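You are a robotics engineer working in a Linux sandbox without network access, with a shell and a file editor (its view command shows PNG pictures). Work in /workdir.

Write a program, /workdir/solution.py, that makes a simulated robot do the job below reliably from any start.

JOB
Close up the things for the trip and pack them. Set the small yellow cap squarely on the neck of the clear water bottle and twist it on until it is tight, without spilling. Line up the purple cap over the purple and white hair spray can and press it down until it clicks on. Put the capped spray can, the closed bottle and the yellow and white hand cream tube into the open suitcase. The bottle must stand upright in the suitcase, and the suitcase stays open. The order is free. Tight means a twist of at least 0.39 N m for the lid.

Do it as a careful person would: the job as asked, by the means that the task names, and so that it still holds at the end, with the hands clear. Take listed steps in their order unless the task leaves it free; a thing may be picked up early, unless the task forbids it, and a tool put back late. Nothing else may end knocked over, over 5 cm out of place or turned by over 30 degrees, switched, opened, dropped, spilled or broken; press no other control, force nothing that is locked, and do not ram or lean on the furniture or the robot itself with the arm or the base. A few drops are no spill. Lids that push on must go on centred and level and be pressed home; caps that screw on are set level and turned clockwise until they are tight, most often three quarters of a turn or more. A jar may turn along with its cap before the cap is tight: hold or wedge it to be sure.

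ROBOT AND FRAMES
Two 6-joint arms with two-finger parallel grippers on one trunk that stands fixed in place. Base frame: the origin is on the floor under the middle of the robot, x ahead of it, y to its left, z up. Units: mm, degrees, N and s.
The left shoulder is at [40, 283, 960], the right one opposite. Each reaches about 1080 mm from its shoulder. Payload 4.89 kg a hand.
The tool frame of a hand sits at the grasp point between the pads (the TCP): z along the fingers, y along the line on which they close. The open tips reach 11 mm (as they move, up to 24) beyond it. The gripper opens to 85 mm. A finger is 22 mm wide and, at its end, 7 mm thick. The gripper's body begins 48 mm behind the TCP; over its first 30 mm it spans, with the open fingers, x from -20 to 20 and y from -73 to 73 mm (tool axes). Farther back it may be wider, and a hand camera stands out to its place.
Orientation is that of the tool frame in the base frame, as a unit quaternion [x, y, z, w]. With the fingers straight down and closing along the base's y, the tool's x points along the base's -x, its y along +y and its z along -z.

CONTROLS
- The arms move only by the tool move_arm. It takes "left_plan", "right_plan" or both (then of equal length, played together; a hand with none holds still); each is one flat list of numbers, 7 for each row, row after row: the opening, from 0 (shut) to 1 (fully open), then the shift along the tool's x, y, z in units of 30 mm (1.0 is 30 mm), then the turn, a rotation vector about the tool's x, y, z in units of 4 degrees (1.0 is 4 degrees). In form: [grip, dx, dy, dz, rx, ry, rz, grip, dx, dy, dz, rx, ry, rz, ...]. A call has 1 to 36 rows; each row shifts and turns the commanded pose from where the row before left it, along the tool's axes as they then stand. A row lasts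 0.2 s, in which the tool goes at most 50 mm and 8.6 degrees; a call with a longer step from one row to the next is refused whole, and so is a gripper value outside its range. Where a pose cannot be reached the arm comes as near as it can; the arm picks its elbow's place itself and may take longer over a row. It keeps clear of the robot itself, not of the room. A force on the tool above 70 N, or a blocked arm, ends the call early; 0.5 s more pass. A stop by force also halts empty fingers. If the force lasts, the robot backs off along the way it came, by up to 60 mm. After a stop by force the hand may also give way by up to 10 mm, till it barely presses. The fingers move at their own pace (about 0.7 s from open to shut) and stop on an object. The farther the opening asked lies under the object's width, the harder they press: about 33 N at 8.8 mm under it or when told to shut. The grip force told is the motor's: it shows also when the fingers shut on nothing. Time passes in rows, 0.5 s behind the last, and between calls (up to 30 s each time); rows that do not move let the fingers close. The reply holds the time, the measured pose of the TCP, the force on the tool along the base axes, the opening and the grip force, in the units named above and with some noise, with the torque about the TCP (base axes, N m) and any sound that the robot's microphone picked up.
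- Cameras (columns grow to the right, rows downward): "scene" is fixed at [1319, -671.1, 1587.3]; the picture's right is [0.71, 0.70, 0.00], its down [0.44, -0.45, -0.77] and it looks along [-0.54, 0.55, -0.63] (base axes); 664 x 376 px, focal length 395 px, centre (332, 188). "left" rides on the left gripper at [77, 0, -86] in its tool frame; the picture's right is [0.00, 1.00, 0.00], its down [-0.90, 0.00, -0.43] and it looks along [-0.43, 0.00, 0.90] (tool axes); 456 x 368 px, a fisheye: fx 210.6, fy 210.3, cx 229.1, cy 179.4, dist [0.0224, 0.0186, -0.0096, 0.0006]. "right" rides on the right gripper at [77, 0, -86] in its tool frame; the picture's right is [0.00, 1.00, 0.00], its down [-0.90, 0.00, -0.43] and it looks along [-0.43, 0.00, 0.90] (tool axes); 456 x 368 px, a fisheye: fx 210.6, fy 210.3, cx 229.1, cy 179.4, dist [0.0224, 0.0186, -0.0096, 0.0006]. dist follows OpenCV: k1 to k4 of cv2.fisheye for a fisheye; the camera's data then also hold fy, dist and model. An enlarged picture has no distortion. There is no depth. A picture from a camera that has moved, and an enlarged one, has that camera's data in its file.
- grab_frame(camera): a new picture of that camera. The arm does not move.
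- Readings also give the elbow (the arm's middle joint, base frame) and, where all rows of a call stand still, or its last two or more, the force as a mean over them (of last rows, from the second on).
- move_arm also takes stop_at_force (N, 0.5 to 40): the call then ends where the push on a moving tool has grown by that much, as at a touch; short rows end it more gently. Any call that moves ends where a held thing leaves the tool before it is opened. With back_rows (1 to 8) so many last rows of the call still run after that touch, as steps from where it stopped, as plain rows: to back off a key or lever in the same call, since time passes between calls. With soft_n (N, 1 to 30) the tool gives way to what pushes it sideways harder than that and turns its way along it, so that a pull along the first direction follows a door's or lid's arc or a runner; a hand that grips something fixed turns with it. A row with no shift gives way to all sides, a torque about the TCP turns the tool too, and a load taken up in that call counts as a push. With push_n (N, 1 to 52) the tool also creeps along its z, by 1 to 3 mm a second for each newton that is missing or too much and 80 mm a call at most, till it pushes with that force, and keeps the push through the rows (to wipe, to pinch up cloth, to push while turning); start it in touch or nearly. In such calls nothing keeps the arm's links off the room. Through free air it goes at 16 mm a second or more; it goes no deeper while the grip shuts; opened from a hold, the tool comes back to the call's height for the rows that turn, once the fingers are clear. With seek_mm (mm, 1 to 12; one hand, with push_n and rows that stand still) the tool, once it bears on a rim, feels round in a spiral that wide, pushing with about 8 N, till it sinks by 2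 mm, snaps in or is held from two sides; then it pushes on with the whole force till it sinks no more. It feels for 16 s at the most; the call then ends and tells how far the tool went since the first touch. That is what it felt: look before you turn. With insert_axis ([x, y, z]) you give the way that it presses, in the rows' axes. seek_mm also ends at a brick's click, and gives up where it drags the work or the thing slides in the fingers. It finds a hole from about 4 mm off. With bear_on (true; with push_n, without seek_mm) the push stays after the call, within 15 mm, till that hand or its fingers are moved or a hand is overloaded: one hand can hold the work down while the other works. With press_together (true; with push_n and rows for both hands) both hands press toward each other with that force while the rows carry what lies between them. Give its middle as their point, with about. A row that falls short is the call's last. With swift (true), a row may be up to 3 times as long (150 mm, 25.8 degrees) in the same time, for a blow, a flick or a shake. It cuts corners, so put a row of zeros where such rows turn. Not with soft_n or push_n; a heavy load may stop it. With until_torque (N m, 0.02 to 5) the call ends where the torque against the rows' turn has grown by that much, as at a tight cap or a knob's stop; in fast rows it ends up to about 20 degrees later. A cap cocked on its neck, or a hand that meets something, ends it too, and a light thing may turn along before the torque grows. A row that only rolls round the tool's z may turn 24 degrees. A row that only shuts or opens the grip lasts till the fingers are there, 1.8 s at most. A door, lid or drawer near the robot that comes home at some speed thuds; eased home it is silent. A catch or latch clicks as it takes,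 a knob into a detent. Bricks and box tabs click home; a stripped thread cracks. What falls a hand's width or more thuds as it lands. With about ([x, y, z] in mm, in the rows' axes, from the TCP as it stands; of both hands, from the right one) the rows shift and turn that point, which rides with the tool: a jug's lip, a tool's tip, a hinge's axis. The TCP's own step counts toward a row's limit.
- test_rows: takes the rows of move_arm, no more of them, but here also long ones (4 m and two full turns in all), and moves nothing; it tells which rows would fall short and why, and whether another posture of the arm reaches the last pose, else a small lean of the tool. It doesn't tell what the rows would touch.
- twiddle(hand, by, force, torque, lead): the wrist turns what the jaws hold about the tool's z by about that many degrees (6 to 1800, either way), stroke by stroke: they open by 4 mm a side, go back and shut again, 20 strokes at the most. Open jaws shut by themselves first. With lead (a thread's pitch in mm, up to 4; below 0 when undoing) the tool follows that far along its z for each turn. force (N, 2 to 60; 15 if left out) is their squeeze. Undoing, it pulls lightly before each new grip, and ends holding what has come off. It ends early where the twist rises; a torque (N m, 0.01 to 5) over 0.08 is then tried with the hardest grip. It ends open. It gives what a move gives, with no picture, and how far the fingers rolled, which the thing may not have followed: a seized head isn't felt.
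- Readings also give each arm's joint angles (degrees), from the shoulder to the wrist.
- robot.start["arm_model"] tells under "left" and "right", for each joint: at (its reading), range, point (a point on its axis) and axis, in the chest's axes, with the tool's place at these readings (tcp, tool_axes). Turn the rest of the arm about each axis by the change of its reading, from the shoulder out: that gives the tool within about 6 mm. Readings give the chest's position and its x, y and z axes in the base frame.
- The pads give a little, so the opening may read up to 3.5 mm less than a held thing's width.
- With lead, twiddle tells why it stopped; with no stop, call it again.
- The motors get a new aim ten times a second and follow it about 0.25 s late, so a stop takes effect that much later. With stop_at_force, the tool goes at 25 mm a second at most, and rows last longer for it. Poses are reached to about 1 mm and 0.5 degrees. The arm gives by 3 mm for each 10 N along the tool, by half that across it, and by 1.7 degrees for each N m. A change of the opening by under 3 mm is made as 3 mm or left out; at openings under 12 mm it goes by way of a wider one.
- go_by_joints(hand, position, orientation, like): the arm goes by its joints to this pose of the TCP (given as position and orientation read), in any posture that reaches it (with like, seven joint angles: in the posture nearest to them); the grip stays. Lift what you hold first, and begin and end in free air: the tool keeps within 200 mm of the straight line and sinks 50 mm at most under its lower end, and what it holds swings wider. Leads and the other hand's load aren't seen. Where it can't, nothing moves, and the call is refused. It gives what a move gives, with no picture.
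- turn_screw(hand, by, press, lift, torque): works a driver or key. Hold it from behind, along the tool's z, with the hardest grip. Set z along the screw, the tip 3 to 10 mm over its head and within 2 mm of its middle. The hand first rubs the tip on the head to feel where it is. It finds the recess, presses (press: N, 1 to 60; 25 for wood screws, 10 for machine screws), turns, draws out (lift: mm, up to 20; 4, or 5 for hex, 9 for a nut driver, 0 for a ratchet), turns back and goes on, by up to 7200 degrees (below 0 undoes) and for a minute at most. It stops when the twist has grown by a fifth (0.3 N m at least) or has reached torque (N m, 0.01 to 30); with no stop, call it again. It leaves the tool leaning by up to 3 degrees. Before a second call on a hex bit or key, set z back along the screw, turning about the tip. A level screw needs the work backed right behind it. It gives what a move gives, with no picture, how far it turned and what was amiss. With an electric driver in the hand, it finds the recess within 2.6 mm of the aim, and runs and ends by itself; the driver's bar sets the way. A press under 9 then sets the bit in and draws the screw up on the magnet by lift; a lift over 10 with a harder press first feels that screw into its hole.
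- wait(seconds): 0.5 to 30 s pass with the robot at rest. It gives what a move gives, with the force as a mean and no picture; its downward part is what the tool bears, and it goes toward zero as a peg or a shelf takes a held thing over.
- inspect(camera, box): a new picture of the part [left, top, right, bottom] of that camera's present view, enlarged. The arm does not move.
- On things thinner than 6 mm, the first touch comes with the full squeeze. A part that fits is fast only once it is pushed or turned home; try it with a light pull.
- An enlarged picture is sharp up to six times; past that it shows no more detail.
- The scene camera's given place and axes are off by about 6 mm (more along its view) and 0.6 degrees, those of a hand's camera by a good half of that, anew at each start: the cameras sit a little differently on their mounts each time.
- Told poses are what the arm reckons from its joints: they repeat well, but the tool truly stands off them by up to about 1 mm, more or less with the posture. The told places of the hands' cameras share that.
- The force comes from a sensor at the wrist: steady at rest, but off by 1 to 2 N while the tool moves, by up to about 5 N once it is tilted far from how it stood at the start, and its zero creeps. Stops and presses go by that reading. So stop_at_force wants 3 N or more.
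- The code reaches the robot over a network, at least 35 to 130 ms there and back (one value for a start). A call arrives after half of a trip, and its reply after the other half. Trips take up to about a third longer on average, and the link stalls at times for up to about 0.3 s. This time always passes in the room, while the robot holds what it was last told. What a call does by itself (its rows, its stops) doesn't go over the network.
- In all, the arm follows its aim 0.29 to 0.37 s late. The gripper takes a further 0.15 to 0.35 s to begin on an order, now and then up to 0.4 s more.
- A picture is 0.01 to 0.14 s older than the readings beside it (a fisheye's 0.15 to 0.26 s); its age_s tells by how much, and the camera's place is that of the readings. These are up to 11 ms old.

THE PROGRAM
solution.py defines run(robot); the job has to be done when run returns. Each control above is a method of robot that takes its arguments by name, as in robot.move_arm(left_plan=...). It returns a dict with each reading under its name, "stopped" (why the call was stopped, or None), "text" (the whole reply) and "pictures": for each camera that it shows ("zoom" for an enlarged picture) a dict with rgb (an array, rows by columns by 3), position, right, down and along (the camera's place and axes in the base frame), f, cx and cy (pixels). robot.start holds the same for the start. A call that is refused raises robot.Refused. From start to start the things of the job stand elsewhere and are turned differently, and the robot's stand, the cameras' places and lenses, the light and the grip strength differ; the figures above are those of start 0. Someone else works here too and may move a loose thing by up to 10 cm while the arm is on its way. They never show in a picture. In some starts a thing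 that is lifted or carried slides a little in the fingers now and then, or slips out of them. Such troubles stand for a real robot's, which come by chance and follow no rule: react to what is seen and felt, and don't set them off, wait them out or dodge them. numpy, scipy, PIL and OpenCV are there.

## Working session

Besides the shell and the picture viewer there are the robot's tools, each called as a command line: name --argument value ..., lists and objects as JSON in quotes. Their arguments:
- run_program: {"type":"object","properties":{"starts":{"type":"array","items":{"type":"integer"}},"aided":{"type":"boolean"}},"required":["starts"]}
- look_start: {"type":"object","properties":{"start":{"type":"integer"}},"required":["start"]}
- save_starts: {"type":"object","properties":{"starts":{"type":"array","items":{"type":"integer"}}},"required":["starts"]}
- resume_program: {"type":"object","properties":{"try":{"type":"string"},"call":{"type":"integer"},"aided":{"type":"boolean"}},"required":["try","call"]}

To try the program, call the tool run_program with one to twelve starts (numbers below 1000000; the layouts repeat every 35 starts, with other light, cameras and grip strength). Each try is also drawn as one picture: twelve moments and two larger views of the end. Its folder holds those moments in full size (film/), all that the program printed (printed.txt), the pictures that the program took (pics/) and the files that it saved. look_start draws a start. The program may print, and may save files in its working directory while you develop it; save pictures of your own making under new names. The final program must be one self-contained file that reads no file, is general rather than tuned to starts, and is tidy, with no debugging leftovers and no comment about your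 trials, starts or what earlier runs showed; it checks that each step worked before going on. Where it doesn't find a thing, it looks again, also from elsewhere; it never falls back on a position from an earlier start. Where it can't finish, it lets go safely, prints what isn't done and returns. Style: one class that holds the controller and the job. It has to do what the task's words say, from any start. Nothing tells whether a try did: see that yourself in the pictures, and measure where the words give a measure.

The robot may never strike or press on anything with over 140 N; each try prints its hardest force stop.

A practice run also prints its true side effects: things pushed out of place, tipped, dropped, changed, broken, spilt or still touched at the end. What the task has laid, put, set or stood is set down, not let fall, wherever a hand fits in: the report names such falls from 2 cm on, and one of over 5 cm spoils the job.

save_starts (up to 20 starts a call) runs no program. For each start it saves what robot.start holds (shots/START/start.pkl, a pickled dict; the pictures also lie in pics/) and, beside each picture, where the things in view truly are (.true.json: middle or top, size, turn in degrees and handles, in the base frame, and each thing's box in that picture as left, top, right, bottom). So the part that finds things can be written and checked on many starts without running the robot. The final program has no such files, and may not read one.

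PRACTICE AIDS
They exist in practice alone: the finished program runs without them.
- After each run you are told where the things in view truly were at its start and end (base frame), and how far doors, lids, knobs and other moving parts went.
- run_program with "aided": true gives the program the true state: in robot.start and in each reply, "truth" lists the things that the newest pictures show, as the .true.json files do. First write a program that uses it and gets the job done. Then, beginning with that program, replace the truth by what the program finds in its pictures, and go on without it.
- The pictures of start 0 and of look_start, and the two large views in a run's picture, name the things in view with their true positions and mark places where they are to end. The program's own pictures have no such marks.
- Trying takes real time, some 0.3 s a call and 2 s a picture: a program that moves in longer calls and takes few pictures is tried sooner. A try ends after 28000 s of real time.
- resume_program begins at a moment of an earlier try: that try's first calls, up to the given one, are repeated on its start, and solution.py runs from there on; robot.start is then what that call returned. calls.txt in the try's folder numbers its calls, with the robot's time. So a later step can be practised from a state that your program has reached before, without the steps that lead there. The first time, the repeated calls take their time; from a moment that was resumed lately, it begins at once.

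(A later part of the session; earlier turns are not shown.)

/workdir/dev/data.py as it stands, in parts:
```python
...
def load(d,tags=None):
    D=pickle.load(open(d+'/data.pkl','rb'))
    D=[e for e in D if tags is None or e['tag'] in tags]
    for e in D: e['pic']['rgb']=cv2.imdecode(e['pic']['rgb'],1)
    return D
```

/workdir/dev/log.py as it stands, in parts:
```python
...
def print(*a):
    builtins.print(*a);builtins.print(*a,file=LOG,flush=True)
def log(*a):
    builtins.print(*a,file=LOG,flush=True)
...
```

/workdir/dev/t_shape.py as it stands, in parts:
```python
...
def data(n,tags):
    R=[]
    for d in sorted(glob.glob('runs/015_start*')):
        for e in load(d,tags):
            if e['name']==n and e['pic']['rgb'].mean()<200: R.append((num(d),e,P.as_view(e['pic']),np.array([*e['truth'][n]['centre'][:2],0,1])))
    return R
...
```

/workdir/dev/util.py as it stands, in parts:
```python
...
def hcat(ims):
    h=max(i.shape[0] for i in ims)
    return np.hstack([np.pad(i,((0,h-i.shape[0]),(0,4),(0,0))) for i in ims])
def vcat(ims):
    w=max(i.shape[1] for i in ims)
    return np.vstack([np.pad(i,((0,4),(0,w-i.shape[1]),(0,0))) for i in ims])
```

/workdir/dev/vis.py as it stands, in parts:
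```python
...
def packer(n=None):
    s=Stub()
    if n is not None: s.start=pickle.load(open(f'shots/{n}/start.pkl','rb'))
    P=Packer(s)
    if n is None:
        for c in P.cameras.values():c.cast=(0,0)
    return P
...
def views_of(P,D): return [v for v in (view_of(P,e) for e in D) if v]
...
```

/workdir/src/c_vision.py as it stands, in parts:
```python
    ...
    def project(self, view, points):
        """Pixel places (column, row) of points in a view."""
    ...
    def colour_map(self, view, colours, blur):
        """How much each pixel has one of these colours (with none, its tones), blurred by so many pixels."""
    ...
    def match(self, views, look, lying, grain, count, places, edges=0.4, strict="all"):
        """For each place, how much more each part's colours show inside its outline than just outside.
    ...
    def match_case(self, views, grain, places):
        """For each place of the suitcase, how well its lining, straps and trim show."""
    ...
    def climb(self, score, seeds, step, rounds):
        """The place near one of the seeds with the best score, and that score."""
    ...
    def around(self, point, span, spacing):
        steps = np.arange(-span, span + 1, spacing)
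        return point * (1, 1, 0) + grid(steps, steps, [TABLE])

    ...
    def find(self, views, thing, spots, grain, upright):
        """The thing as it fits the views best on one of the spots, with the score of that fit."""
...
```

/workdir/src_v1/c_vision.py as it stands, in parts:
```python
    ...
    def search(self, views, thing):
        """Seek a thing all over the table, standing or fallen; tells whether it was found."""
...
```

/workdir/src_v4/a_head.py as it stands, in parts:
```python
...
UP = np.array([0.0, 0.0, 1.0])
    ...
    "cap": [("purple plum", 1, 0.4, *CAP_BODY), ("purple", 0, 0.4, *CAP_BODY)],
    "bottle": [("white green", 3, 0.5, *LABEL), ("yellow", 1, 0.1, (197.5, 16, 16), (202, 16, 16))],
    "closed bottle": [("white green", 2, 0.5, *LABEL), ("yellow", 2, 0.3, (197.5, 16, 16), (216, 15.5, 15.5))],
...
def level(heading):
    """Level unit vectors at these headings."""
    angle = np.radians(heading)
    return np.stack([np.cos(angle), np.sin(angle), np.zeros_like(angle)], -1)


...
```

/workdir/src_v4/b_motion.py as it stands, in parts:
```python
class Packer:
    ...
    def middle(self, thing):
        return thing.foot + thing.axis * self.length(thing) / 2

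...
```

View /workdir/view/a.png

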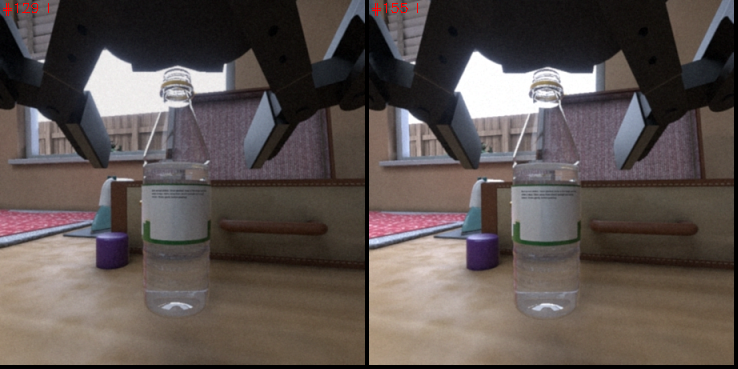

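```bash
cd /workdir && cat runs/034_start16/printed.txt; grep -n "" runs/034_start16/log.txt | sed -n 1,400p | grep -n -i -E "bottle" | cut -c1-200 | head -60; cat dev/log.py dev/logrun.py
```

```text
EXP tucked cap [-208.  220.    0.] left 20.0
could not look over the table: the right arm stopped: stopped in row 7 (right hand): the held thing left the tool; the commanded pose is now the measured one
next: pack the tube
next: move the lid to a better place
could not move the lid to a better place: the lid does not rest as it seemed to
next: screw the lid on the bottle
could not screw the lid on the bottle: the bottle is not where it was
next: screw the lid on the bottle
could not screw the lid on the bottle: the bottle is not where it was
next: screw the lid on the bottle
the lid is tight with a twist of 0.56 N m
next: pack the bottle
next: move the cap to a better place
next: put the cap on the can
next: pack the can
the job is done
22:22:  find bottle v12 s=0.33 fit=0.28 at [ 710. -142.  888.] yaw 0 moved -1.0 
45:45:  find bottle v12 s=0.32 fit=0.30 at [ 707. -144.  888.] yaw 0 moved 3.8 
96:96:  find bottle v6 s=0.33 fit=0.31 at [ 707. -143.  888.] yaw 0 moved 0.5 
156:156:  find bottle v6 s=0.34 fit=0.32 at [ 707. -142.  888.] yaw 0 moved 1.2 
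176:176:  find bottle v6 s=0.34 fit=0.32 at [ 707. -143.  888.] yaw 0 moved 0.3 
179:179:next: screw the lid on the bottle
197:197:  find bottle v1 s=0.04 fit=0.24 at [ 709. -141.  888.] yaw 0 moved 3.6 
198:198:could not screw the lid on the bottle: the bottle is not where it was
214:214:  find bottle v6 s=0.34 fit=0.32 at [ 707. -144.  888.] yaw 0 moved 0.2 
217:217:next: screw the lid on the bottle
235:235:  find bottle v1 s=0.07 fit=0.27 at [ 711. -140.  888.] yaw 0 moved 5.1 
236:236:could not screw the lid on the bottle: the bottle is not where it was
252:252:  find bottle v6 s=0.34 fit=0.32 at [ 707. -143.  888.] yaw 0 moved 0.6 
255:255:next: screw the lid on the bottle
274:274:  find bottle v1 s=0.06 fit=0.27 at [ 709. -141.  888.] yaw 0 moved 4.0 
279:279:  locate top of bottle s=0.50 [ 707.82 -143.94    0.      1.  ] 
302:302:  find bottle v6 s=0.45 fit=0.42 at [ 707. -143.  888.] yaw 0 moved 1.1 
304:304:next: pack the bottle
309:309:  find bottle v1 s=0.46 fit=0.35 at [ 708. -143.  888.] yaw 0 moved 0.9 
312:312:  find bottle v1 s=0.31 fit=0.27 at [ 709. -142.  888.] yaw 0 moved 1.1 
313:313:  find bottle v2 s=0.45 fit=0.37 at [ 708. -143.  888.] yaw 0 moved 0.6 
337:337:  find bottle v4 s=0.48 fit=0.44 at [1023. -398.  894.] yaw 66 moved 0.6 


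# ======================= development logging
import pickle, time, builtins, copy
LOG=open('log.txt','w')
def print(*a):
    builtins.print(*a);builtins.print(*a,file=LOG,flush=True)
def log(*a):
    builtins.print(*a,file=LOG,flush=True)
class Spy:
    def __init__(s,robot):
        s.robot=robot;s.start=robot.start;s.Refused=robot.Refused;s.truth={};s.n=0;s.last=robot.start;s.note(robot.start)
    def note(s,r):
        s.fresh=set()
        for t in r.get('truth',[]) or []:
            k={'water bottle':'bottle','hair spray can':'can','hand cream tube':'tube'}.get(t['name'],t['name'])
            if k=='lid' and max(t['size'])>40:k='cap'
            if k=='weekend case' and 'top' not in t:continue
            old=s.truth.get(k)
            if old and 'centre' in t and 'centre' in old and (np.abs(np.subtract(old['centre'],t['centre'])).max()>2 or abs(old.get('tilt',0)-t.get('tilt',0))>2):
                log('      TRUTH',k,t['centre'],'yaw',t.get('yaw'),'tilt',t.get('tilt'))
            s.truth[k]=t;s.fresh.add(k)
    def __getattr__(s,name):
        f=getattr(s.robot,name)
        def call(**k):
            r=f(**k);s.n+=1
            if 'time' in r:s.last=r
            if name=='move_arm':
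                h='left' if 'left_plan' in k else 'right'
                ex=[l[:150] for l in r['text'].split('\n') if not l.startswith(('time','left_','right_','chest','right joints','left joints','head pan'))]
                ex=['touch' if 'as much as was asked' in l else l.replace('; the commanded pose is now the measured one','') for l in ex]
                o={a:b for a,b in k.items() if 'plan' not in a}
                log(f"    #{s.n} {r['time']} {h[0]} n={len(k[h+'_plan'])//7} {o or ''} p={r[h+'_position']} F={r[h+'_contact_force']} Tz={r[h+'_ft_torque'][2]} w={r[h+'_gripper_width']} g={r[h+'_grip_force']} q7={r[h+'_joint angles'][6]} {ex or ''}")
            else: log(f"    #{s.n} {name} {k}")
            s.note(r)
            return r
        return call
DATA=[]
class Logged(Packer):
    def snap(s,h,points=None):
        V=super().snap(h,points)
        for v in V:
            q=dict(v.lens);q['rgb']=cv2.imencode('.png',v.lens['rgb'])[1]
            DATA.append(dict(n=s.robot.n,cast=s.cameras[h].cast,width=s.gape(h),hand=h,pic=q,position=v.position.copy(),truth=copy.deepcopy(s.robot.truth),tool=(s.reading[h+'_position'],s.reading[h+'_orientation']),covered=set(s.covered),case=s.case,things=copy.deepcopy(s.things)))
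        return V
    def err(s,n,xy):
        t=s.robot.truth.get(n)
        return '' if not t else f"err={np.round(np.subtract(xy[:2],t['centre'][:2]),1)} tilt={t['tilt']}"+(f" yaw={t['yaw']}" if n=='tube' else '')
    def find(s,views,thing,spots,grain,upright):
        f=super().find(views,thing,spots,grain,upright)
        log(f"  find {f.name} v{len(views)} {'' if upright else 'LYING '}s={f.score:.2f} fit={f.fit:.2f} at {np.round(s.middle(f))} yaw {f.yaw:.0f} moved {-1 if thing.foot is None else np.linalg.norm(f.foot-thing.foot):.1f}",s.err(f.name,s.middle(f)))
        return f
    def locate(s,views,look,*a,**k):
        p,sc,ft=super().locate(views,look,*a,**k)
        if look in FIXTURES or look.startswith('top') or k: log(f"  locate {look} s={sc:.2f} {np.round(p,2)}",s.err(look.split()[-1],p))
        return p,sc,ft
    def find_case(s,views):
        super().find_case(views);log('  case',np.round(s.case.centre,1),round(s.case.yaw,1),'bare',len(s.bare_table),'shift',[np.round(s.cameras[h].shift,1) for h in SIDE])
    def carry_out(s,p):
        log('  plan',p.hand,p.grasp.height,p.grasp.tilt,np.round(p.pick),np.round(p.place));super().carry_out(p)
def run(robot):
    try: Logged(Spy(robot)).run()
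    finally: pickle.dump(DATA,open('data.pkl','wb'))
```

```bash
cd /workdir && cat dev/t_sight2.py; cat dev/sub.py; cat dev/sn.py
```

```text
# replay the close looks at caps through sight()
exec(open('dev/t_side.py').read().split("for d in sys.argv")[0])
import copy
for d in sys.argv[1:]:
    out=[]
    for name,ly,xy,E in sets('runs/'+d):
        if len(E)>1:continue
        e=E[0];P=packer();P.case=e['case'];P.things=copy.deepcopy(e['things']);P.covered=e['covered']
        e['pic']['rgb']=cv2.imdecode(e['pic']['rgb'],1);V=views_of(P,E);P.snap=lambda *a:V
        try:P.sight(e['hand'],P.things[name]);out.append('L' if ly else '.')
        except RuntimeError as x:out.append(f"[#{e['n']}{'L' if ly else ''} {str(x)[4:20]}]")
    print(d,''.join(out),flush=True)
def sub(f,a,b):
    s=open(f).read();assert s.count(a)==1,(f,a,s.count(a));open(f,'w').write(s.replace(a,b))
def between(f,a,b,new):
    s=open(f).read();assert s.count(a)==1,(f,a,s.count(a));i=s.index(a);j=s.index(b,i+1) if b else len(s);open(f,'w').write(s[:i]+new+s[j:])
A,B,C,D=['src/'+n+'.py' for n in('a_head','b_motion','c_vision','d_skills')]
# show pictures of a log-build run by call number: sn.py DIR n,n,.. cols scale
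import sys,pickle,cv2,numpy as np
sys.path.insert(0,'dev');from util import hcat,vcat
ims=[];cols=int(sys.argv[1]);sc=float(sys.argv[2])
for a in sys.argv[3:]:
    d,ns=a.split(':');D=pickle.load(open('runs/'+d+'/data.pkl','rb'));ns=eval('np.r_[%s]'%ns.replace('-',':'))
    for e in D:
        if e['n'] in ns:
            im=cv2.resize(cv2.imdecode(e['pic']['rgb'],1)[::-1,::-1,::-1].copy(),None,fx=sc,fy=sc,interpolation=cv2.INTER_AREA)
            cv2.putText(im,f"#{e['n']} {e['hand'][0]}",(2,12),0,0.45,(0,0,255));ims.append(im)
cv2.imwrite('view/a.png',vcat([hcat(ims[i:i+cols]) for i in range(0,len(ims),cols)]))
```

```bash
cd /workdir && cat dev/t_side.py | head -40; ls dev
```

```text
# standing against lying for caps, on logged views
from vis import *
import re,glob
def sets(d):
    D={e['n']:e for e in pickle.load(open(d+'/data.pkl','rb'))};pics=[];last=None
    for l in open(d+'/log.txt'):
        m=re.match(r'    #(\d+) (inspect|grab)',l)
        if m and int(m[1]) in D:pics.append(int(m[1]))
        m=re.match(r'  find (lid|cap) v(\d+) (LYING )?s=([\d.]+) at \[\s*([-\d.]+)\s+([-\d.]+)',l)
        if m and int(m[2]) in(1,4) and float(m[4])>.25 and pics[-1]!=last:
            last=pics[-1];yield m[1],bool(m[3]),np.array([float(m[5]),float(m[6]),780]),[D[n] for n in pics[-int(m[2]):]]
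for d in sys.argv[1:]:
    out=[];k=0
    for name,ly,xy,E in sets('runs/'+d):
        if len(E)==1 and not ly:
            k+=1
            if k%3:continue
        P=packer(int(d.split('start')[1]) if 0 else None);P.case=E[0]['case'];P.things=E[-1]['things'];P.covered=E[0]['covered']
        for e in E:
            if e['pic']['rgb'].ndim<3:e['pic']['rgb']=cv2.imdecode(e['pic']['rgb'],1)
        V=views_of(P,E);t=Record(name=name,foot=None)
        a=P.find(V,t,P.around(xy,32,8),6,True);b=P.find(V,t,P.around(xy,32,8),6,False)
        out.append(f"{name}{len(E)}{'L' if ly else ''}#{E[-1]['n']} {b.score/a.score:.2f}/{b.fit/a.fit:.2f}")
    print(d[:3],d[9:],*out,sep='  ',flush=True)
aided.py
base.py
build.sh
cal.pkl
col.py
data.py
e1.py
e2.py
e3.py
e4.py
e5.py
e6.py
exp.py
exp_lay.py
exp_moved.py
expo.py
fake.py
fakeall.sh
kin_test.py
log.py
logrun.py
mont.py
sd.py
show.py
slides.py
sn.py
sub.py
sum.sh
t_bare.py
t_cal.py
t_case.py
t_case2.py
t_cast.py
t_cast2.py
t_cramp.py
t_crop.py
t_drop.py
t_drop2.py
t_exp.py
t_fix.py
t_flip.py
t_hollow.py
t_id.py
t_incase.py
t_l4.py
t_l4b.py
t_ly.py
t_maps.py
t_mis.py
t_moved.py
t_near.py
t_over.py
t_parts.py
t_prof.py
t_q.py
t_r4.py
t_replay.py
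t_rise.py
t_rrt.py
t_shape.py
t_side.py
t_sight.py
t_sight2.py
t_stat.py
t_survey.py
t_things.py
t_top.py
t_var.py
truth.py
util.py
vis.py
```

```bash
cd /workdir && cat dev/vis.py | head -50; cat > dev/t_dim.py <<'E'
from vis import *
import copy
sys.path.insert(0,'dev');from util import hcat,vcat
D={e['n']:e for e in pickle.load(open('runs/034_start16/data.pkl','rb'))}
ims=[]
for n in(129,155):
    e=D[n];P=packer();P.case=e['case'];P.things=copy.deepcopy(e['things']);P.covered=e['covered']
    e['pic']['rgb']=cv2.imdecode(e['pic']['rgb'],1);V=views_of(P,[e]);v=V[0]
    b=P.things['bottle'];f=P.find(V,b,P.around(P.middle(b),108,12),8,True);print(n,f.score,f.fit,e['cast'])
    px=P.project(v,b.foot+np.outer([70,85,100,200],UP)).astype(int)
    for x,y in px:print('  ',x,y,v.hue[y-2:y+3,x-2:x+3].mean(),v.saturation[y-2:y+3,x-2:x+3].mean(),v.light[y-2:y+3,x-2:x+3].mean())
    ims.append(hcat([cv2.cvtColor(np.uint8(255*m),cv2.COLOR_GRAY2BGR)[::-1,::-1] for m in(P.colour_map(v,'white green',1),P.colour_map(v,'yellow',1),v.clear)]))
cv2.imwrite('view/a.png',cv2.resize(vcat(ims),None,fx=.7,fy=.7))
E
python3 dev/t_dim.py
```

```text
import sys,time;sys.path.insert(0,'dev');from data import *;from util import hcat,vcat
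src=''.join(open(f'src/{n}.py').read() for n in ['a_head','b_motion','c_vision','d_skills'])
exec(compile(src,'sol','exec'))
class Stub:
    class Refused(Exception):pass
    start=pickle.load(open('shots/0/start.pkl','rb'))
def packer(n=None):
    s=Stub()
    if n is not None: s.start=pickle.load(open(f'shots/{n}/start.pkl','rb'))
    P=Packer(s)
    if n is None:
        for c in P.cameras.values():c.cast=(0,0)
    return P
NOM={(1038,-189):(1050,-200),(1035,-261):(1050,-250),(1024,-178):(1050,-200),(995,-280):(1050,-250)}
def layout(n):
    import json
    T={}
    for c in ['scene','left','right']:
        for t in json.load(open(f'shots/{n%35}/pics/000_{c}.true.json'))['things']: T.setdefault(t['name'],t)
    c=T['weekend case']['top'][:2];o=np.array(NOM.get(tuple(int(v) for v in c),c),float)
    L={'case':(*c,T['weekend case']['yaw']),'lid':(*(o+(-360,-30)),0),'cap':(*(o+(-340,230)),0),'iron':(*(o+(80,365)),0),'wash bag':(*(o+(-300,-280)),90),'mister':(*(o+(-80,-400)),100)}
    for k,n in(('bottle','water bottle'),('can','hair spray can'),('tube','hand cream tube')):L[k]=(*T[n]['centre'][:2],T[n]['yaw'])
    return {k:np.array(v,float) for k,v in L.items()}
def num(d): return int(d.split('start')[1])
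def view_of(P,e):
    if np.median(e['pic']['rgb'].min(-1))>235: return None
    v=P.as_view(e['pic'],e.get('cast',P.cameras[e['hand']].cast));v.hand=e['hand'];v.rotation=Rotation.from_quat(e['tool'][1])
    if 'position' in e: v.position=e['position'].copy()
    v.fingers=P.hand_balls(e.get('width',85))[:12];v.fingers[:,:3]=e['tool'][0]+v.rotation.apply(v.fingers[:,:3]);return v
def views_of(P,D): return [v for v in (view_of(P,e) for e in D) if v]
def survey_set(d):
    D=pickle.load(open(d+'/data.pkl','rb'))[:12]
    D=[e for e in D if e['n']<20]
    for e in D: e['pic']['rgb']=cv2.imdecode(e['pic']['rgb'],1)
    return D
def thing(n,L): return Record(name=n,foot=np.array([*L[n][:2],780.]),axis=UP,yaw=L[n][2])
def all_runs():
    return sorted(d for d in glob.glob('runs/0*_start*') if int(d[5:8])>=15 and os.path.exists(d+'/data.pkl'))
import os
def overlay(P,v,look,place,lying=None,size=300):
    im=v.lens['rgb'][...,::-1].copy();im=(im*(0.6+0.4*v.clear[...,None])).astype(np.uint8)
    o,a=P.frames(place[None],lying)
    for part in P.parts(look):
        eyes=((v.position-o)@a.transpose(0,2,1))[:,0];pts,_=P.outline(part.centres,part.halves,eyes,70)
        for q in P.project(v,(o+pts@a)[0]): cv2.circle(im,(int(q[0]),int(q[1])),1,(0,0,255),-1)
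    return cv2.resize(im[::-1,::-1].copy(),(size,size),interpolation=cv2.INTER_AREA)
129 0.04141833121197148 0.2667391542440033 [-0.00102317  0.04004937]
   234 170 105.06016 0.023113597 0.7861746
   234 190 126.49351 0.03689763 0.82613623
   234 210 131.64948 0.03268577 0.7081948
   234 344 -2.6478436 0.022433767 1.0620879
155 0.06939412393268907 0.27913573097836286 [-0.00102317  0.04004937]
   233 170 121.39935 0.03095312 0.7819807
   233 189 144.56584 0.047878936 0.83996475
   233 209 141.65797 0.041150797 0.72241616
   233 344 81.68776 0.025238972 0.9735563
```

View /workdir/view/a.png

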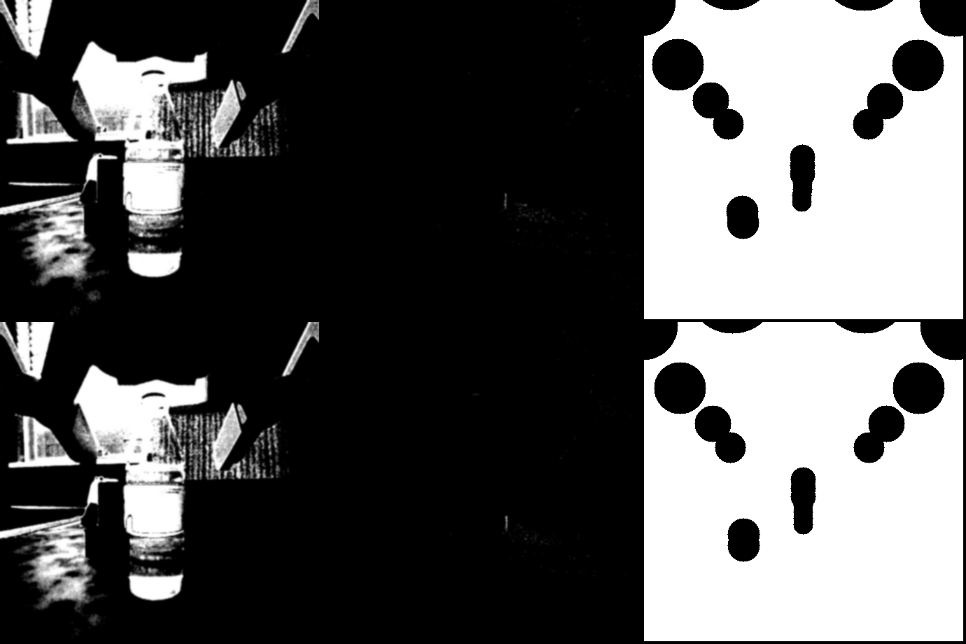

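```bash
cd /workdir && grep -H "  find .* fit=" runs/03[2-4]_start*/log.txt | python3 -c "
import sys,re
for l in sys.stdin:
    m=re.search(r's=([-\d.]+) fit=([-\d.]+).*moved ([-\d.]+)',l)
    s,f,mv=map(float,m.groups())
    if s<0.14: print(l.replace('runs/','').replace('/log.txt','').rstrip()[:130])
" | head -70; echo; grep -n "no room" -B14 -A3 runs/034_start6/log.txt | cut -c1-190
```

```text
033_start261:  find can v6 s=0.03 fit=0.11 at [591. -35. 863.] yaw 0 moved 118.6
033_start261:  find can v12 s=0.07 fit=0.15 at [ 618. -154.  863.] yaw 0 moved 174.7
033_start261:  find can v12 s=0.07 fit=0.15 at [ 621. -151.  863.] yaw 0 moved 112.8
033_start262:  find tube v6 s=0.07 fit=0.16 at [752.  82. 850.] yaw 10 moved 46.1
033_start262:  find tube v12 s=0.04 fit=0.20 at [744.  85. 850.] yaw 19 moved 48.8
034_start16:  find bottle v1 s=0.04 fit=0.24 at [ 709. -141.  888.] yaw 0 moved 3.6
034_start16:  find bottle v1 s=0.07 fit=0.27 at [ 711. -140.  888.] yaw 0 moved 5.1
034_start16:  find bottle v1 s=0.06 fit=0.27 at [ 709. -141.  888.] yaw 0 moved 4.0

76-  find tube v6 s=0.39 fit=0.34 at [623. 420. 850.] yaw 147 moved 1.6 
77-  find bottle v6 s=0.35 fit=0.34 at [ 777. -207.  888.] yaw 0 moved 0.5 
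78-  find can v6 s=0.41 fit=0.37 at [684. 104. 863.] yaw 0 moved 1.0 
79-  find lid v6 s=0.56 fit=0.52 at [ 806. -368.  786.] yaw 174 moved 0.9 
80-next: pack the tube
81-  plan right 104 50 [620. 414. 890.  52.  50.] [1014. -177.  896.   60.   50.]
82-    #48 139.7 r n=1  p=[489.8, -401.6, 1199.4] F=[-1.0, -0.1, 0.0] Tz=-0.03 w=85.1 g=0.1 q7=-47.4 
83-    #49 145.0 r n=19  p=[583.7, 365.3, 1048.6] F=[-0.2, -0.7, -0.2] Tz=0.01 w=85.1 g=0.1 q7=-4.0 
84-    #50 inspect {'camera': 'right', 'box': [201, 81, 266, 194]}
85-  find tube v1 s=0.58 fit=0.44 at [628. 418. 850.] yaw 189 moved 4.1 
86-    #51 151.1 r n=5 {'stop_at_force': 15} p=[582.7, 366.4, 942.0] F=[-0.1, -0.3, -0.8] Tz=0.0 w=85.1 g=0.0 q7=-3.6 
87-    #52 inspect {'camera': 'right', 'box': [181, 54, 275, 267]}
88-  find tube v1 s=0.58 fit=0.41 at [628. 418. 850.] yaw 189 moved 0.2 
89-  find tube v2 s=0.58 fit=0.43 at [628. 418. 850.] yaw 189 moved 0.1 
90:could not pack the tube: no room to take the tube
91-    #53 wait {'seconds': 1.5}
92-    #54 159.4 r n=24  p=[488.6, -400.5, 1197.6] F=[-1.3, -0.3, 0.1] Tz=-0.02 w=85.1 g=0.1 q7=-47.0 
93-    #55 inspect {'camera': 'left', 'box': [32, 111, 192, 228]}
```

```bash
cd /workdir && ls runs/033_start261 runs/033_start261/film | head -40; grep -h "TRUTH" runs/*/log.txt | awk '{print $2,$3}' | sed 's/\[.*//' | sort | uniq -c; echo; grep -c "" /dev/null; grep -H "not where it was" runs/02[2-9]_start*/printed.txt runs/03*_start*/printed.txt | cut -c1-150
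```

```text
runs/033_start261:
calls.txt
data.pkl
film
film.png
log.txt
pics
printed.txt
solution.py

runs/033_start261/film:
00_0s.png
01_51s.png
02_79s.png
03_108s.png
04_138s.png
05_172s.png
06_206s.png
07_261s.png
08_335s.png
09_419s.png
10_533s.png
11_663s.png
    100 bottle 
    120 can 
    319 cap 
      3 case lid
    115 hair spray
      3 left hasp
    489 lid 
      5 red floral
      2 right hasp
    156 tube 

0
runs/023_start47/printed.txt:could not put the cap on the can: the top of the can is not where it was
runs/023_start47/printed.txt:could not put the cap on the can: the top of the can is not where it was
runs/023_start47/printed.txt:could not put the cap on the can: the top of the can is not where it was
runs/023_start47/printed.txt:could not put the cap on the can: the top of the can is not where it was
runs/023_start47/printed.txt:could not screw the lid on the bottle: the bottle is not where it was
runs/023_start47/printed.txt:could not screw the lid on the bottle: the bottle is not where it was
runs/026_start74/printed.txt:could not move the tube to a better place: the tube is not where it was
runs/026_start74/printed.txt:could not move the tube to a better place: the tube is not where it was
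runs/028_start250/printed.txt:could not pack the tube: the tube is not where it was
runs/028_start250/printed.txt:could not pack the tube: the tube is not where it was
runs/028_start250/printed.txt:could not pack the bottle: the bottle is not where it was
runs/028_start250/printed.txt:could not pack the bottle: the bottle is not where it was
runs/032_start16/printed.txt:could not pack the tube: the tube is not where it was
runs/032_start16/printed.txt:could not put the cap on the can: the cap is not where it was
runs/032_start16/printed.txt:could not put the cap on the can: the top of the can is not where it was
runs/032_start16/printed.txt:could not screw the lid on the bottle: the bottle is not where it was
runs/032_start16/printed.txt:could not screw the lid on the bottle: the lid is not where it was
runs/032_start22/printed.txt:could not pack the tube: the tube is not where it was
runs/032_start22/printed.txt:could not put the cap on the can: the cap is not where it was
runs/032_start22/printed.txt:could not screw the lid on the bottle: the bottle is not where it was
runs/032_start22/printed.txt:could not put the cap on the can: the top of the can is not where it was
runs/032_start22/printed.txt:could not screw the lid on the bottle: the lid is not where it was
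runs/032_start250/printed.txt:could not pack the tube: the tube is not where it was
runs/032_start250/printed.txt:could not put the cap on the can: the cap is not where it was
runs/032_start250/printed.txt:could not put the cap on the can: the top of the can is not where it was
runs/032_start250/printed.txt:could not screw the lid on the bottle: the bottle is not where it was
runs/032_start250/printed.txt:could not screw the lid on the bottle: the lid is not where it was
runs/032_start26/printed.txt:could not pack the tube: the tube is not where it was
runs/032_start26/printed.txt:could not put the cap on the can: the cap is not where it was
runs/032_start26/printed.txt:could not screw the lid on the bottle: the bottle is not where it was
runs/032_start26/printed.txt:could not screw the lid on the bottle: the lid is not where it was
runs/032_start7/printed.txt:could not pack the tube: the tube is not where it was
runs/032_start7/printed.txt:could not put the cap on the can: the cap is not where it was
runs/032_start7/printed.txt:could not pack the bottle: the bottle is not where it was
runs/032_start7/printed.txt:could not put the cap on the can: the top of the can is not where it was
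runs/034_start16/printed.txt:could not screw the lid on the bottle: the bottle is not where it was
runs/034_start16/printed.txt:could not screw the lid on the bottle: the bottle is not where it was
```

```bash
cd /workdir && sed -n 240,282p src/c_vision.py
```

```text
        for middle, along, half, normal in ((rim * UP, x, deep, UP), (lid, upward, long, -outward)):
            for weight, margin in ((1, -18), (-1, 6)):
                edge = np.r_[patch(middle, along, y, span(half + margin), (-wide - margin, wide + margin)),
                             patch(middle, along, y, (-half - margin, half + margin), span(wide + margin))]
                patches.append(("mauve", weight, edge, normal))
            patches.append(("mauve", 0.5, patch(middle, along, y, span(half / 2), span(wide / 2)), normal))
        for weight, sideways in ((1, (0,)), (-1, (-30, 30))):
            straps = [side * CASE.strap + way for side in (-1, 1) for way in sideways]
            patches.append(("brown", weight, patch(lid + CASE.lid_depth * outward, upward, y, span(long - 20), straps),
                            outward))
        for normal, along, far, half in ((-x, y, deep, wide), (y, x, wide, deep), (-y, x, wide, deep)):
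            middle = far * normal + rim / 2 * UP
            for weight, inset in ((0.7, 0), (-0.7, 28)):
                trim = np.r_[patch(middle, along, UP, span(half - 40), [rim / 2 - 6 - inset]),
                             patch(middle, along, UP, (12 + inset - half, half - 12 - inset), (-30, 0, 30))]
                patches.append(("brown", weight, trim, normal))
        return patches

    def match_case(self, views, grain, places):
        """For each place of the suitcase, how well its lining, straps and trim show."""
        origins, axes = self.frames(places)
        total = np.zeros(len(places))
        for view in views:
            eye = ((view.position - origins) @ axes.transpose(0, 2, 1))[:, 0]
            for colours, weight, points, normal in self.case_patches(9 * grain):
                facing = unit(eye - points.mean(0)) @ normal
                shown = np.flatnonzero(facing > 0.1)
                if len(shown):
                    found = self.colours_at(view, colours, origins[shown] + np.float32(points) @ axes[shown], grain)
                    total[shown] += weight * np.minimum(2 * facing[shown], 1) * found.mean(1)
        return total / len(views)

    def climb(self, score, seeds, step, rounds):
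        """The place near one of the seeds with the best score, and that score."""
        offsets = np.unique(grid(*[(-1, 0, 1)] * len(step)) * step, axis=0)
        for _ in range(rounds):
            trials = seeds[:, None] + offsets
            scores = score(trials.reshape(-1, len(step))).reshape(len(seeds), -1)
            order = np.argsort(-scores.max(1))[:(2 * len(seeds) + 2) // 3]
            seeds, offsets = trials[order, scores.argmax(1)[order]], 0.65 * offsets
        return seeds[0], scores.max()

    def peaks(self, score, places, count):
```

```bash
cd /workdir && grep -H -E "TRUTH (red|case|left|right)" runs/*/log.txt | cut -c1-170; cat > dev/t_casechk.py <<'E'
# score of the known suitcase place, and of shifted places, in the review views
from vis import *
import re
for d in sys.argv[1:]:
    D={e['n']:e for e in pickle.load(open(d+'/data.pkl','rb'))};pics=[];last=None;out=[]
    for l in open(d+'/log.txt'):
        m=re.match(r'    #(\d+) (inspect|grab)',l)
        if m and int(m[1]) in D:pics.append(int(m[1]))
        if re.match(r'  find \w+ v6 ',l) and pics[-1]!=last:
            last=pics[-1];E=[D[n] for n in pics[-6:]]
            if E[0]['case'] is None:continue
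            for e in E:
                if e['pic']['rgb'].ndim<3:e['pic']['rgb']=cv2.imdecode(e['pic']['rgb'],1)
            P=packer();P.case=E[0]['case'];V=views_of(P,E)
            p=np.array([*P.case.centre[:2],P.case.yaw])
            t=time.time();s0=P.match_case(V,5,p[None])[0]
            q,s1=P.climb(partial(P.match_case,V,5),p[None],(6,6,1.5),4)
            off=[P.match_case(V,5,p+r*level(np.arange(0,360,45))).max() for r in(30,60)]
            out.append(f"{s0:.2f}/{s1:.2f}/{np.linalg.norm(q[:2]-p[:2]):.0f}mm/{off[0]:.2f}/{off[1]:.2f}")
    print(d[5:],out[0],out[len(out)//2],out[-1],f'{time.time()-t:.1f}s',flush=True)
E
python3 dev/t_casechk.py runs/033_start* runs/027_start*
```

```text
runs/019_start0/log.txt:      TRUTH red floral romper [1200.0, 623.0, 793.0] yaw None tilt None
runs/019_start0/log.txt:      TRUTH red floral romper [1177.0, 613.0, 793.0] yaw None tilt None
runs/019_start3/log.txt:      TRUTH left hasp [890.0, -92.0, 873.0] yaw None tilt None
runs/019_start3/log.txt:      TRUTH case lid [1335.0, -250.0, 1062.0] yaw None tilt None
runs/019_start3/log.txt:      TRUTH left hasp [872.0, -100.0, 873.0] yaw None tilt None
runs/019_start3/log.txt:      TRUTH right hasp [881.0, -420.0, 873.0] yaw None tilt None
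runs/019_start3/log.txt:      TRUTH case lid [1321.0, -248.0, 1062.0] yaw None tilt None
runs/019_start3/log.txt:      TRUTH left hasp [867.0, -102.0, 873.0] yaw None tilt None
runs/019_start3/log.txt:      TRUTH right hasp [877.0, -422.0, 873.0] yaw None tilt None
runs/019_start3/log.txt:      TRUTH case lid [1316.0, -247.0, 1062.0] yaw None tilt None
runs/019_start3/log.txt:      TRUTH red floral romper [1201.0, 624.0, 793.0] yaw None tilt None
runs/019_start3/log.txt:      TRUTH red floral romper [1197.0, 623.0, 793.0] yaw None tilt None
runs/019_start3/log.txt:      TRUTH red floral romper [1170.0, 608.0, 794.0] yaw None tilt None
033_start251 1.18/1.19/2mm/0.70/0.67 0.98/0.98/3mm/0.57/0.55 1.07/1.12/5mm/0.66/0.65 0.1s
033_start255 1.05/1.13/11mm/0.72/0.67 1.02/1.16/7mm/0.89/0.88 0.89/0.95/13mm/0.57/0.48 0.1s
033_start256 1.13/1.14/1mm/0.71/0.70 1.02/1.03/0mm/0.63/0.64 1.03/1.05/9mm/0.63/0.61 0.1s
033_start257 0.99/1.01/2mm/0.59/0.52 0.92/0.93/2mm/0.55/0.49 0.92/0.94/2mm/0.51/0.49 0.1s
033_start258 1.12/1.14/4mm/0.76/0.73 0.94/0.96/5mm/0.65/0.60 1.03/1.08/6mm/0.72/0.66 0.1s
033_start259 1.24/1.25/2mm/0.81/0.73 1.09/1.11/4mm/0.91/0.90 1.15/1.17/0mm/0.74/0.70 0.1s
033_start260 1.09/1.09/1mm/0.74/0.71 1.01/1.02/2mm/0.69/0.65 1.05/1.06/8mm/0.68/0.68 0.1s
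033_start261 1.27/1.29/2mm/0.79/0.73 1.08/1.13/5mm/0.82/0.84 1.20/1.23/5mm/0.66/0.68 0.1s
033_start262 1.05/1.05/0mm/0.62/0.62 0.83/0.92/5mm/0.75/0.73 0.91/0.92/3mm/0.56/0.46 0.1s
033_start263 1.30/1.32/5mm/0.79/0.76 1.09/1.10/2mm/0.66/0.62 1.19/1.21/3mm/0.76/0.73 0.1s
027_start240 1.08/1.08/2mm/0.70/0.69 0.92/0.93/1mm/0.58/0.61 1.00/1.01/3mm/0.62/0.65 0.1s
027_start241 1.12/1.12/2mm/0.73/0.80 1.00/1.03/8mm/0.73/0.67 0.97/1.02/6mm/0.64/0.61 0.1s
027_start249 0.45/0.48/3mm/0.12/0.09 0.54/0.58/9mm/0.37/0.36 0.39/0.44/8mm/0.13/0.09 0.2s
027_start284 0.38/0.39/8mm/0.18/0.12 0.37/0.42/8mm/0.17/0.16 0.40/0.46/7mm/0.17/0.15 0.1s
```

```bash
cd /workdir && python3 - <<'E'
import glob,re
for d in sorted(glob.glob('runs/0*_start*')):
    if not 22<=int(d[5:8]) or int(d[5:8]) in(25,26,29,30,31,32,34):continue
    try:L=open(d+'/log.txt').read().split('\n')
    except: continue
    last=''
    for l in L:
        if l.startswith(('next','could')):last=l[:110]
        m=re.match(r'  find (\w+) v6 .*moved ([\d.]+)',l)
        if m and float(m[2])>12 and 'left the tool' not in last and 'slipped' not in last:print(d[5:],'|',last[:70],'|',l[:90])
E
```

```text
022_start12 | could not move the tube to a better place: the left arm stopped: stopp |   find tube v6 LYING s=0.35 at [788. 225. 801.] yaw 57 moved 23.7 err=[-4.5 -1.9] tilt=92 
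022_start12 | could not move the tube to a better place: the left arm stopped: stopp |   find tube v6 LYING s=0.35 at [709. 213. 801.] yaw 172 moved 25.1 err=[-5.8  2. ] tilt=99
024_start225 | next: pack the tube |   find bottle v6 s=0.26 at [ 650. -145.  888.] yaw 0 moved 14.0 
024_start225 | next: put the cap on the can |   find bottle v6 s=0.30 at [ 655. -158.  888.] yaw 0 moved 13.5 
024_start225 | could not screw the lid on the bottle: the right arm stopped: stopped  |   find lid v6 s=0.49 at [ 660. -268.  786.] yaw 0 moved 23.0 
024_start229 | could not put the cap on the can: the left arm stopped: stopped in row |   find cap v6 s=0.62 at [751.  70. 802.] yaw 0 moved 30.3 
024_start235 | next: move the tube to a better place |   find bottle v6 s=0.21 at [ 801. -221.  888.] yaw 0 moved 13.2 
024_start235 | next: pack the tube |   find bottle v6 s=0.27 at [ 814. -241.  888.] yaw 0 moved 14.7 
027_start241 | next: pack the can |   find tube v6 LYING s=0.33 at [976. 219. 801.] yaw 37 moved 14.2 
028_start243 | could not screw the lid on the bottle: the right arm stopped: stopped  |   find lid v6 s=0.48 at [ 632. -275.  786.] yaw 0 moved 109.2 
028_start243 | could not screw the lid on the bottle: the lid lies the other way up |   find lid v6 s=0.49 at [ 633. -275.  786.] yaw 0 moved 13.4 
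028_start250 | could not pack the tube: the tube is not where it was |   find lid v6 s=0.16 at [680. 324. 786.] yaw 0 moved 13.2 
028_start250 | next: pack the tube |   find lid v6 s=0.02 at [625. 435. 786.] yaw 0 moved 123.6 
028_start250 | next: move the can to a better place |   find cap v6 s=0.49 at [770.  26. 802.] yaw 0 moved 13.9 
028_start250 | next: pack the bottle |   find cap v6 s=0.40 at [762.  34. 802.] yaw 0 moved 16.5 
028_start251 | could not put the cap on the can: the left arm stopped: stopped in row |   find cap v6 s=0.53 at [842. -50. 802.] yaw 0 moved 166.9 
033_start255 | could not put the cap on the can: the left arm stopped: stopped in row |   find cap v6 s=0.59 fit=0.55 at [733.   1. 802.] yaw 0 moved 39.1 
033_start261 | could not move the can to a better place: the left arm stopped: stoppe |   find can v6 LYING s=0.42 fit=0.40 at [668. -95. 804.] yaw 246 moved 48.5 
033_start262 | next: move the tube to a better place |   find tube v6 s=0.44 fit=0.41 at [754.  93. 850.] yaw 163 moved 16.0 
```

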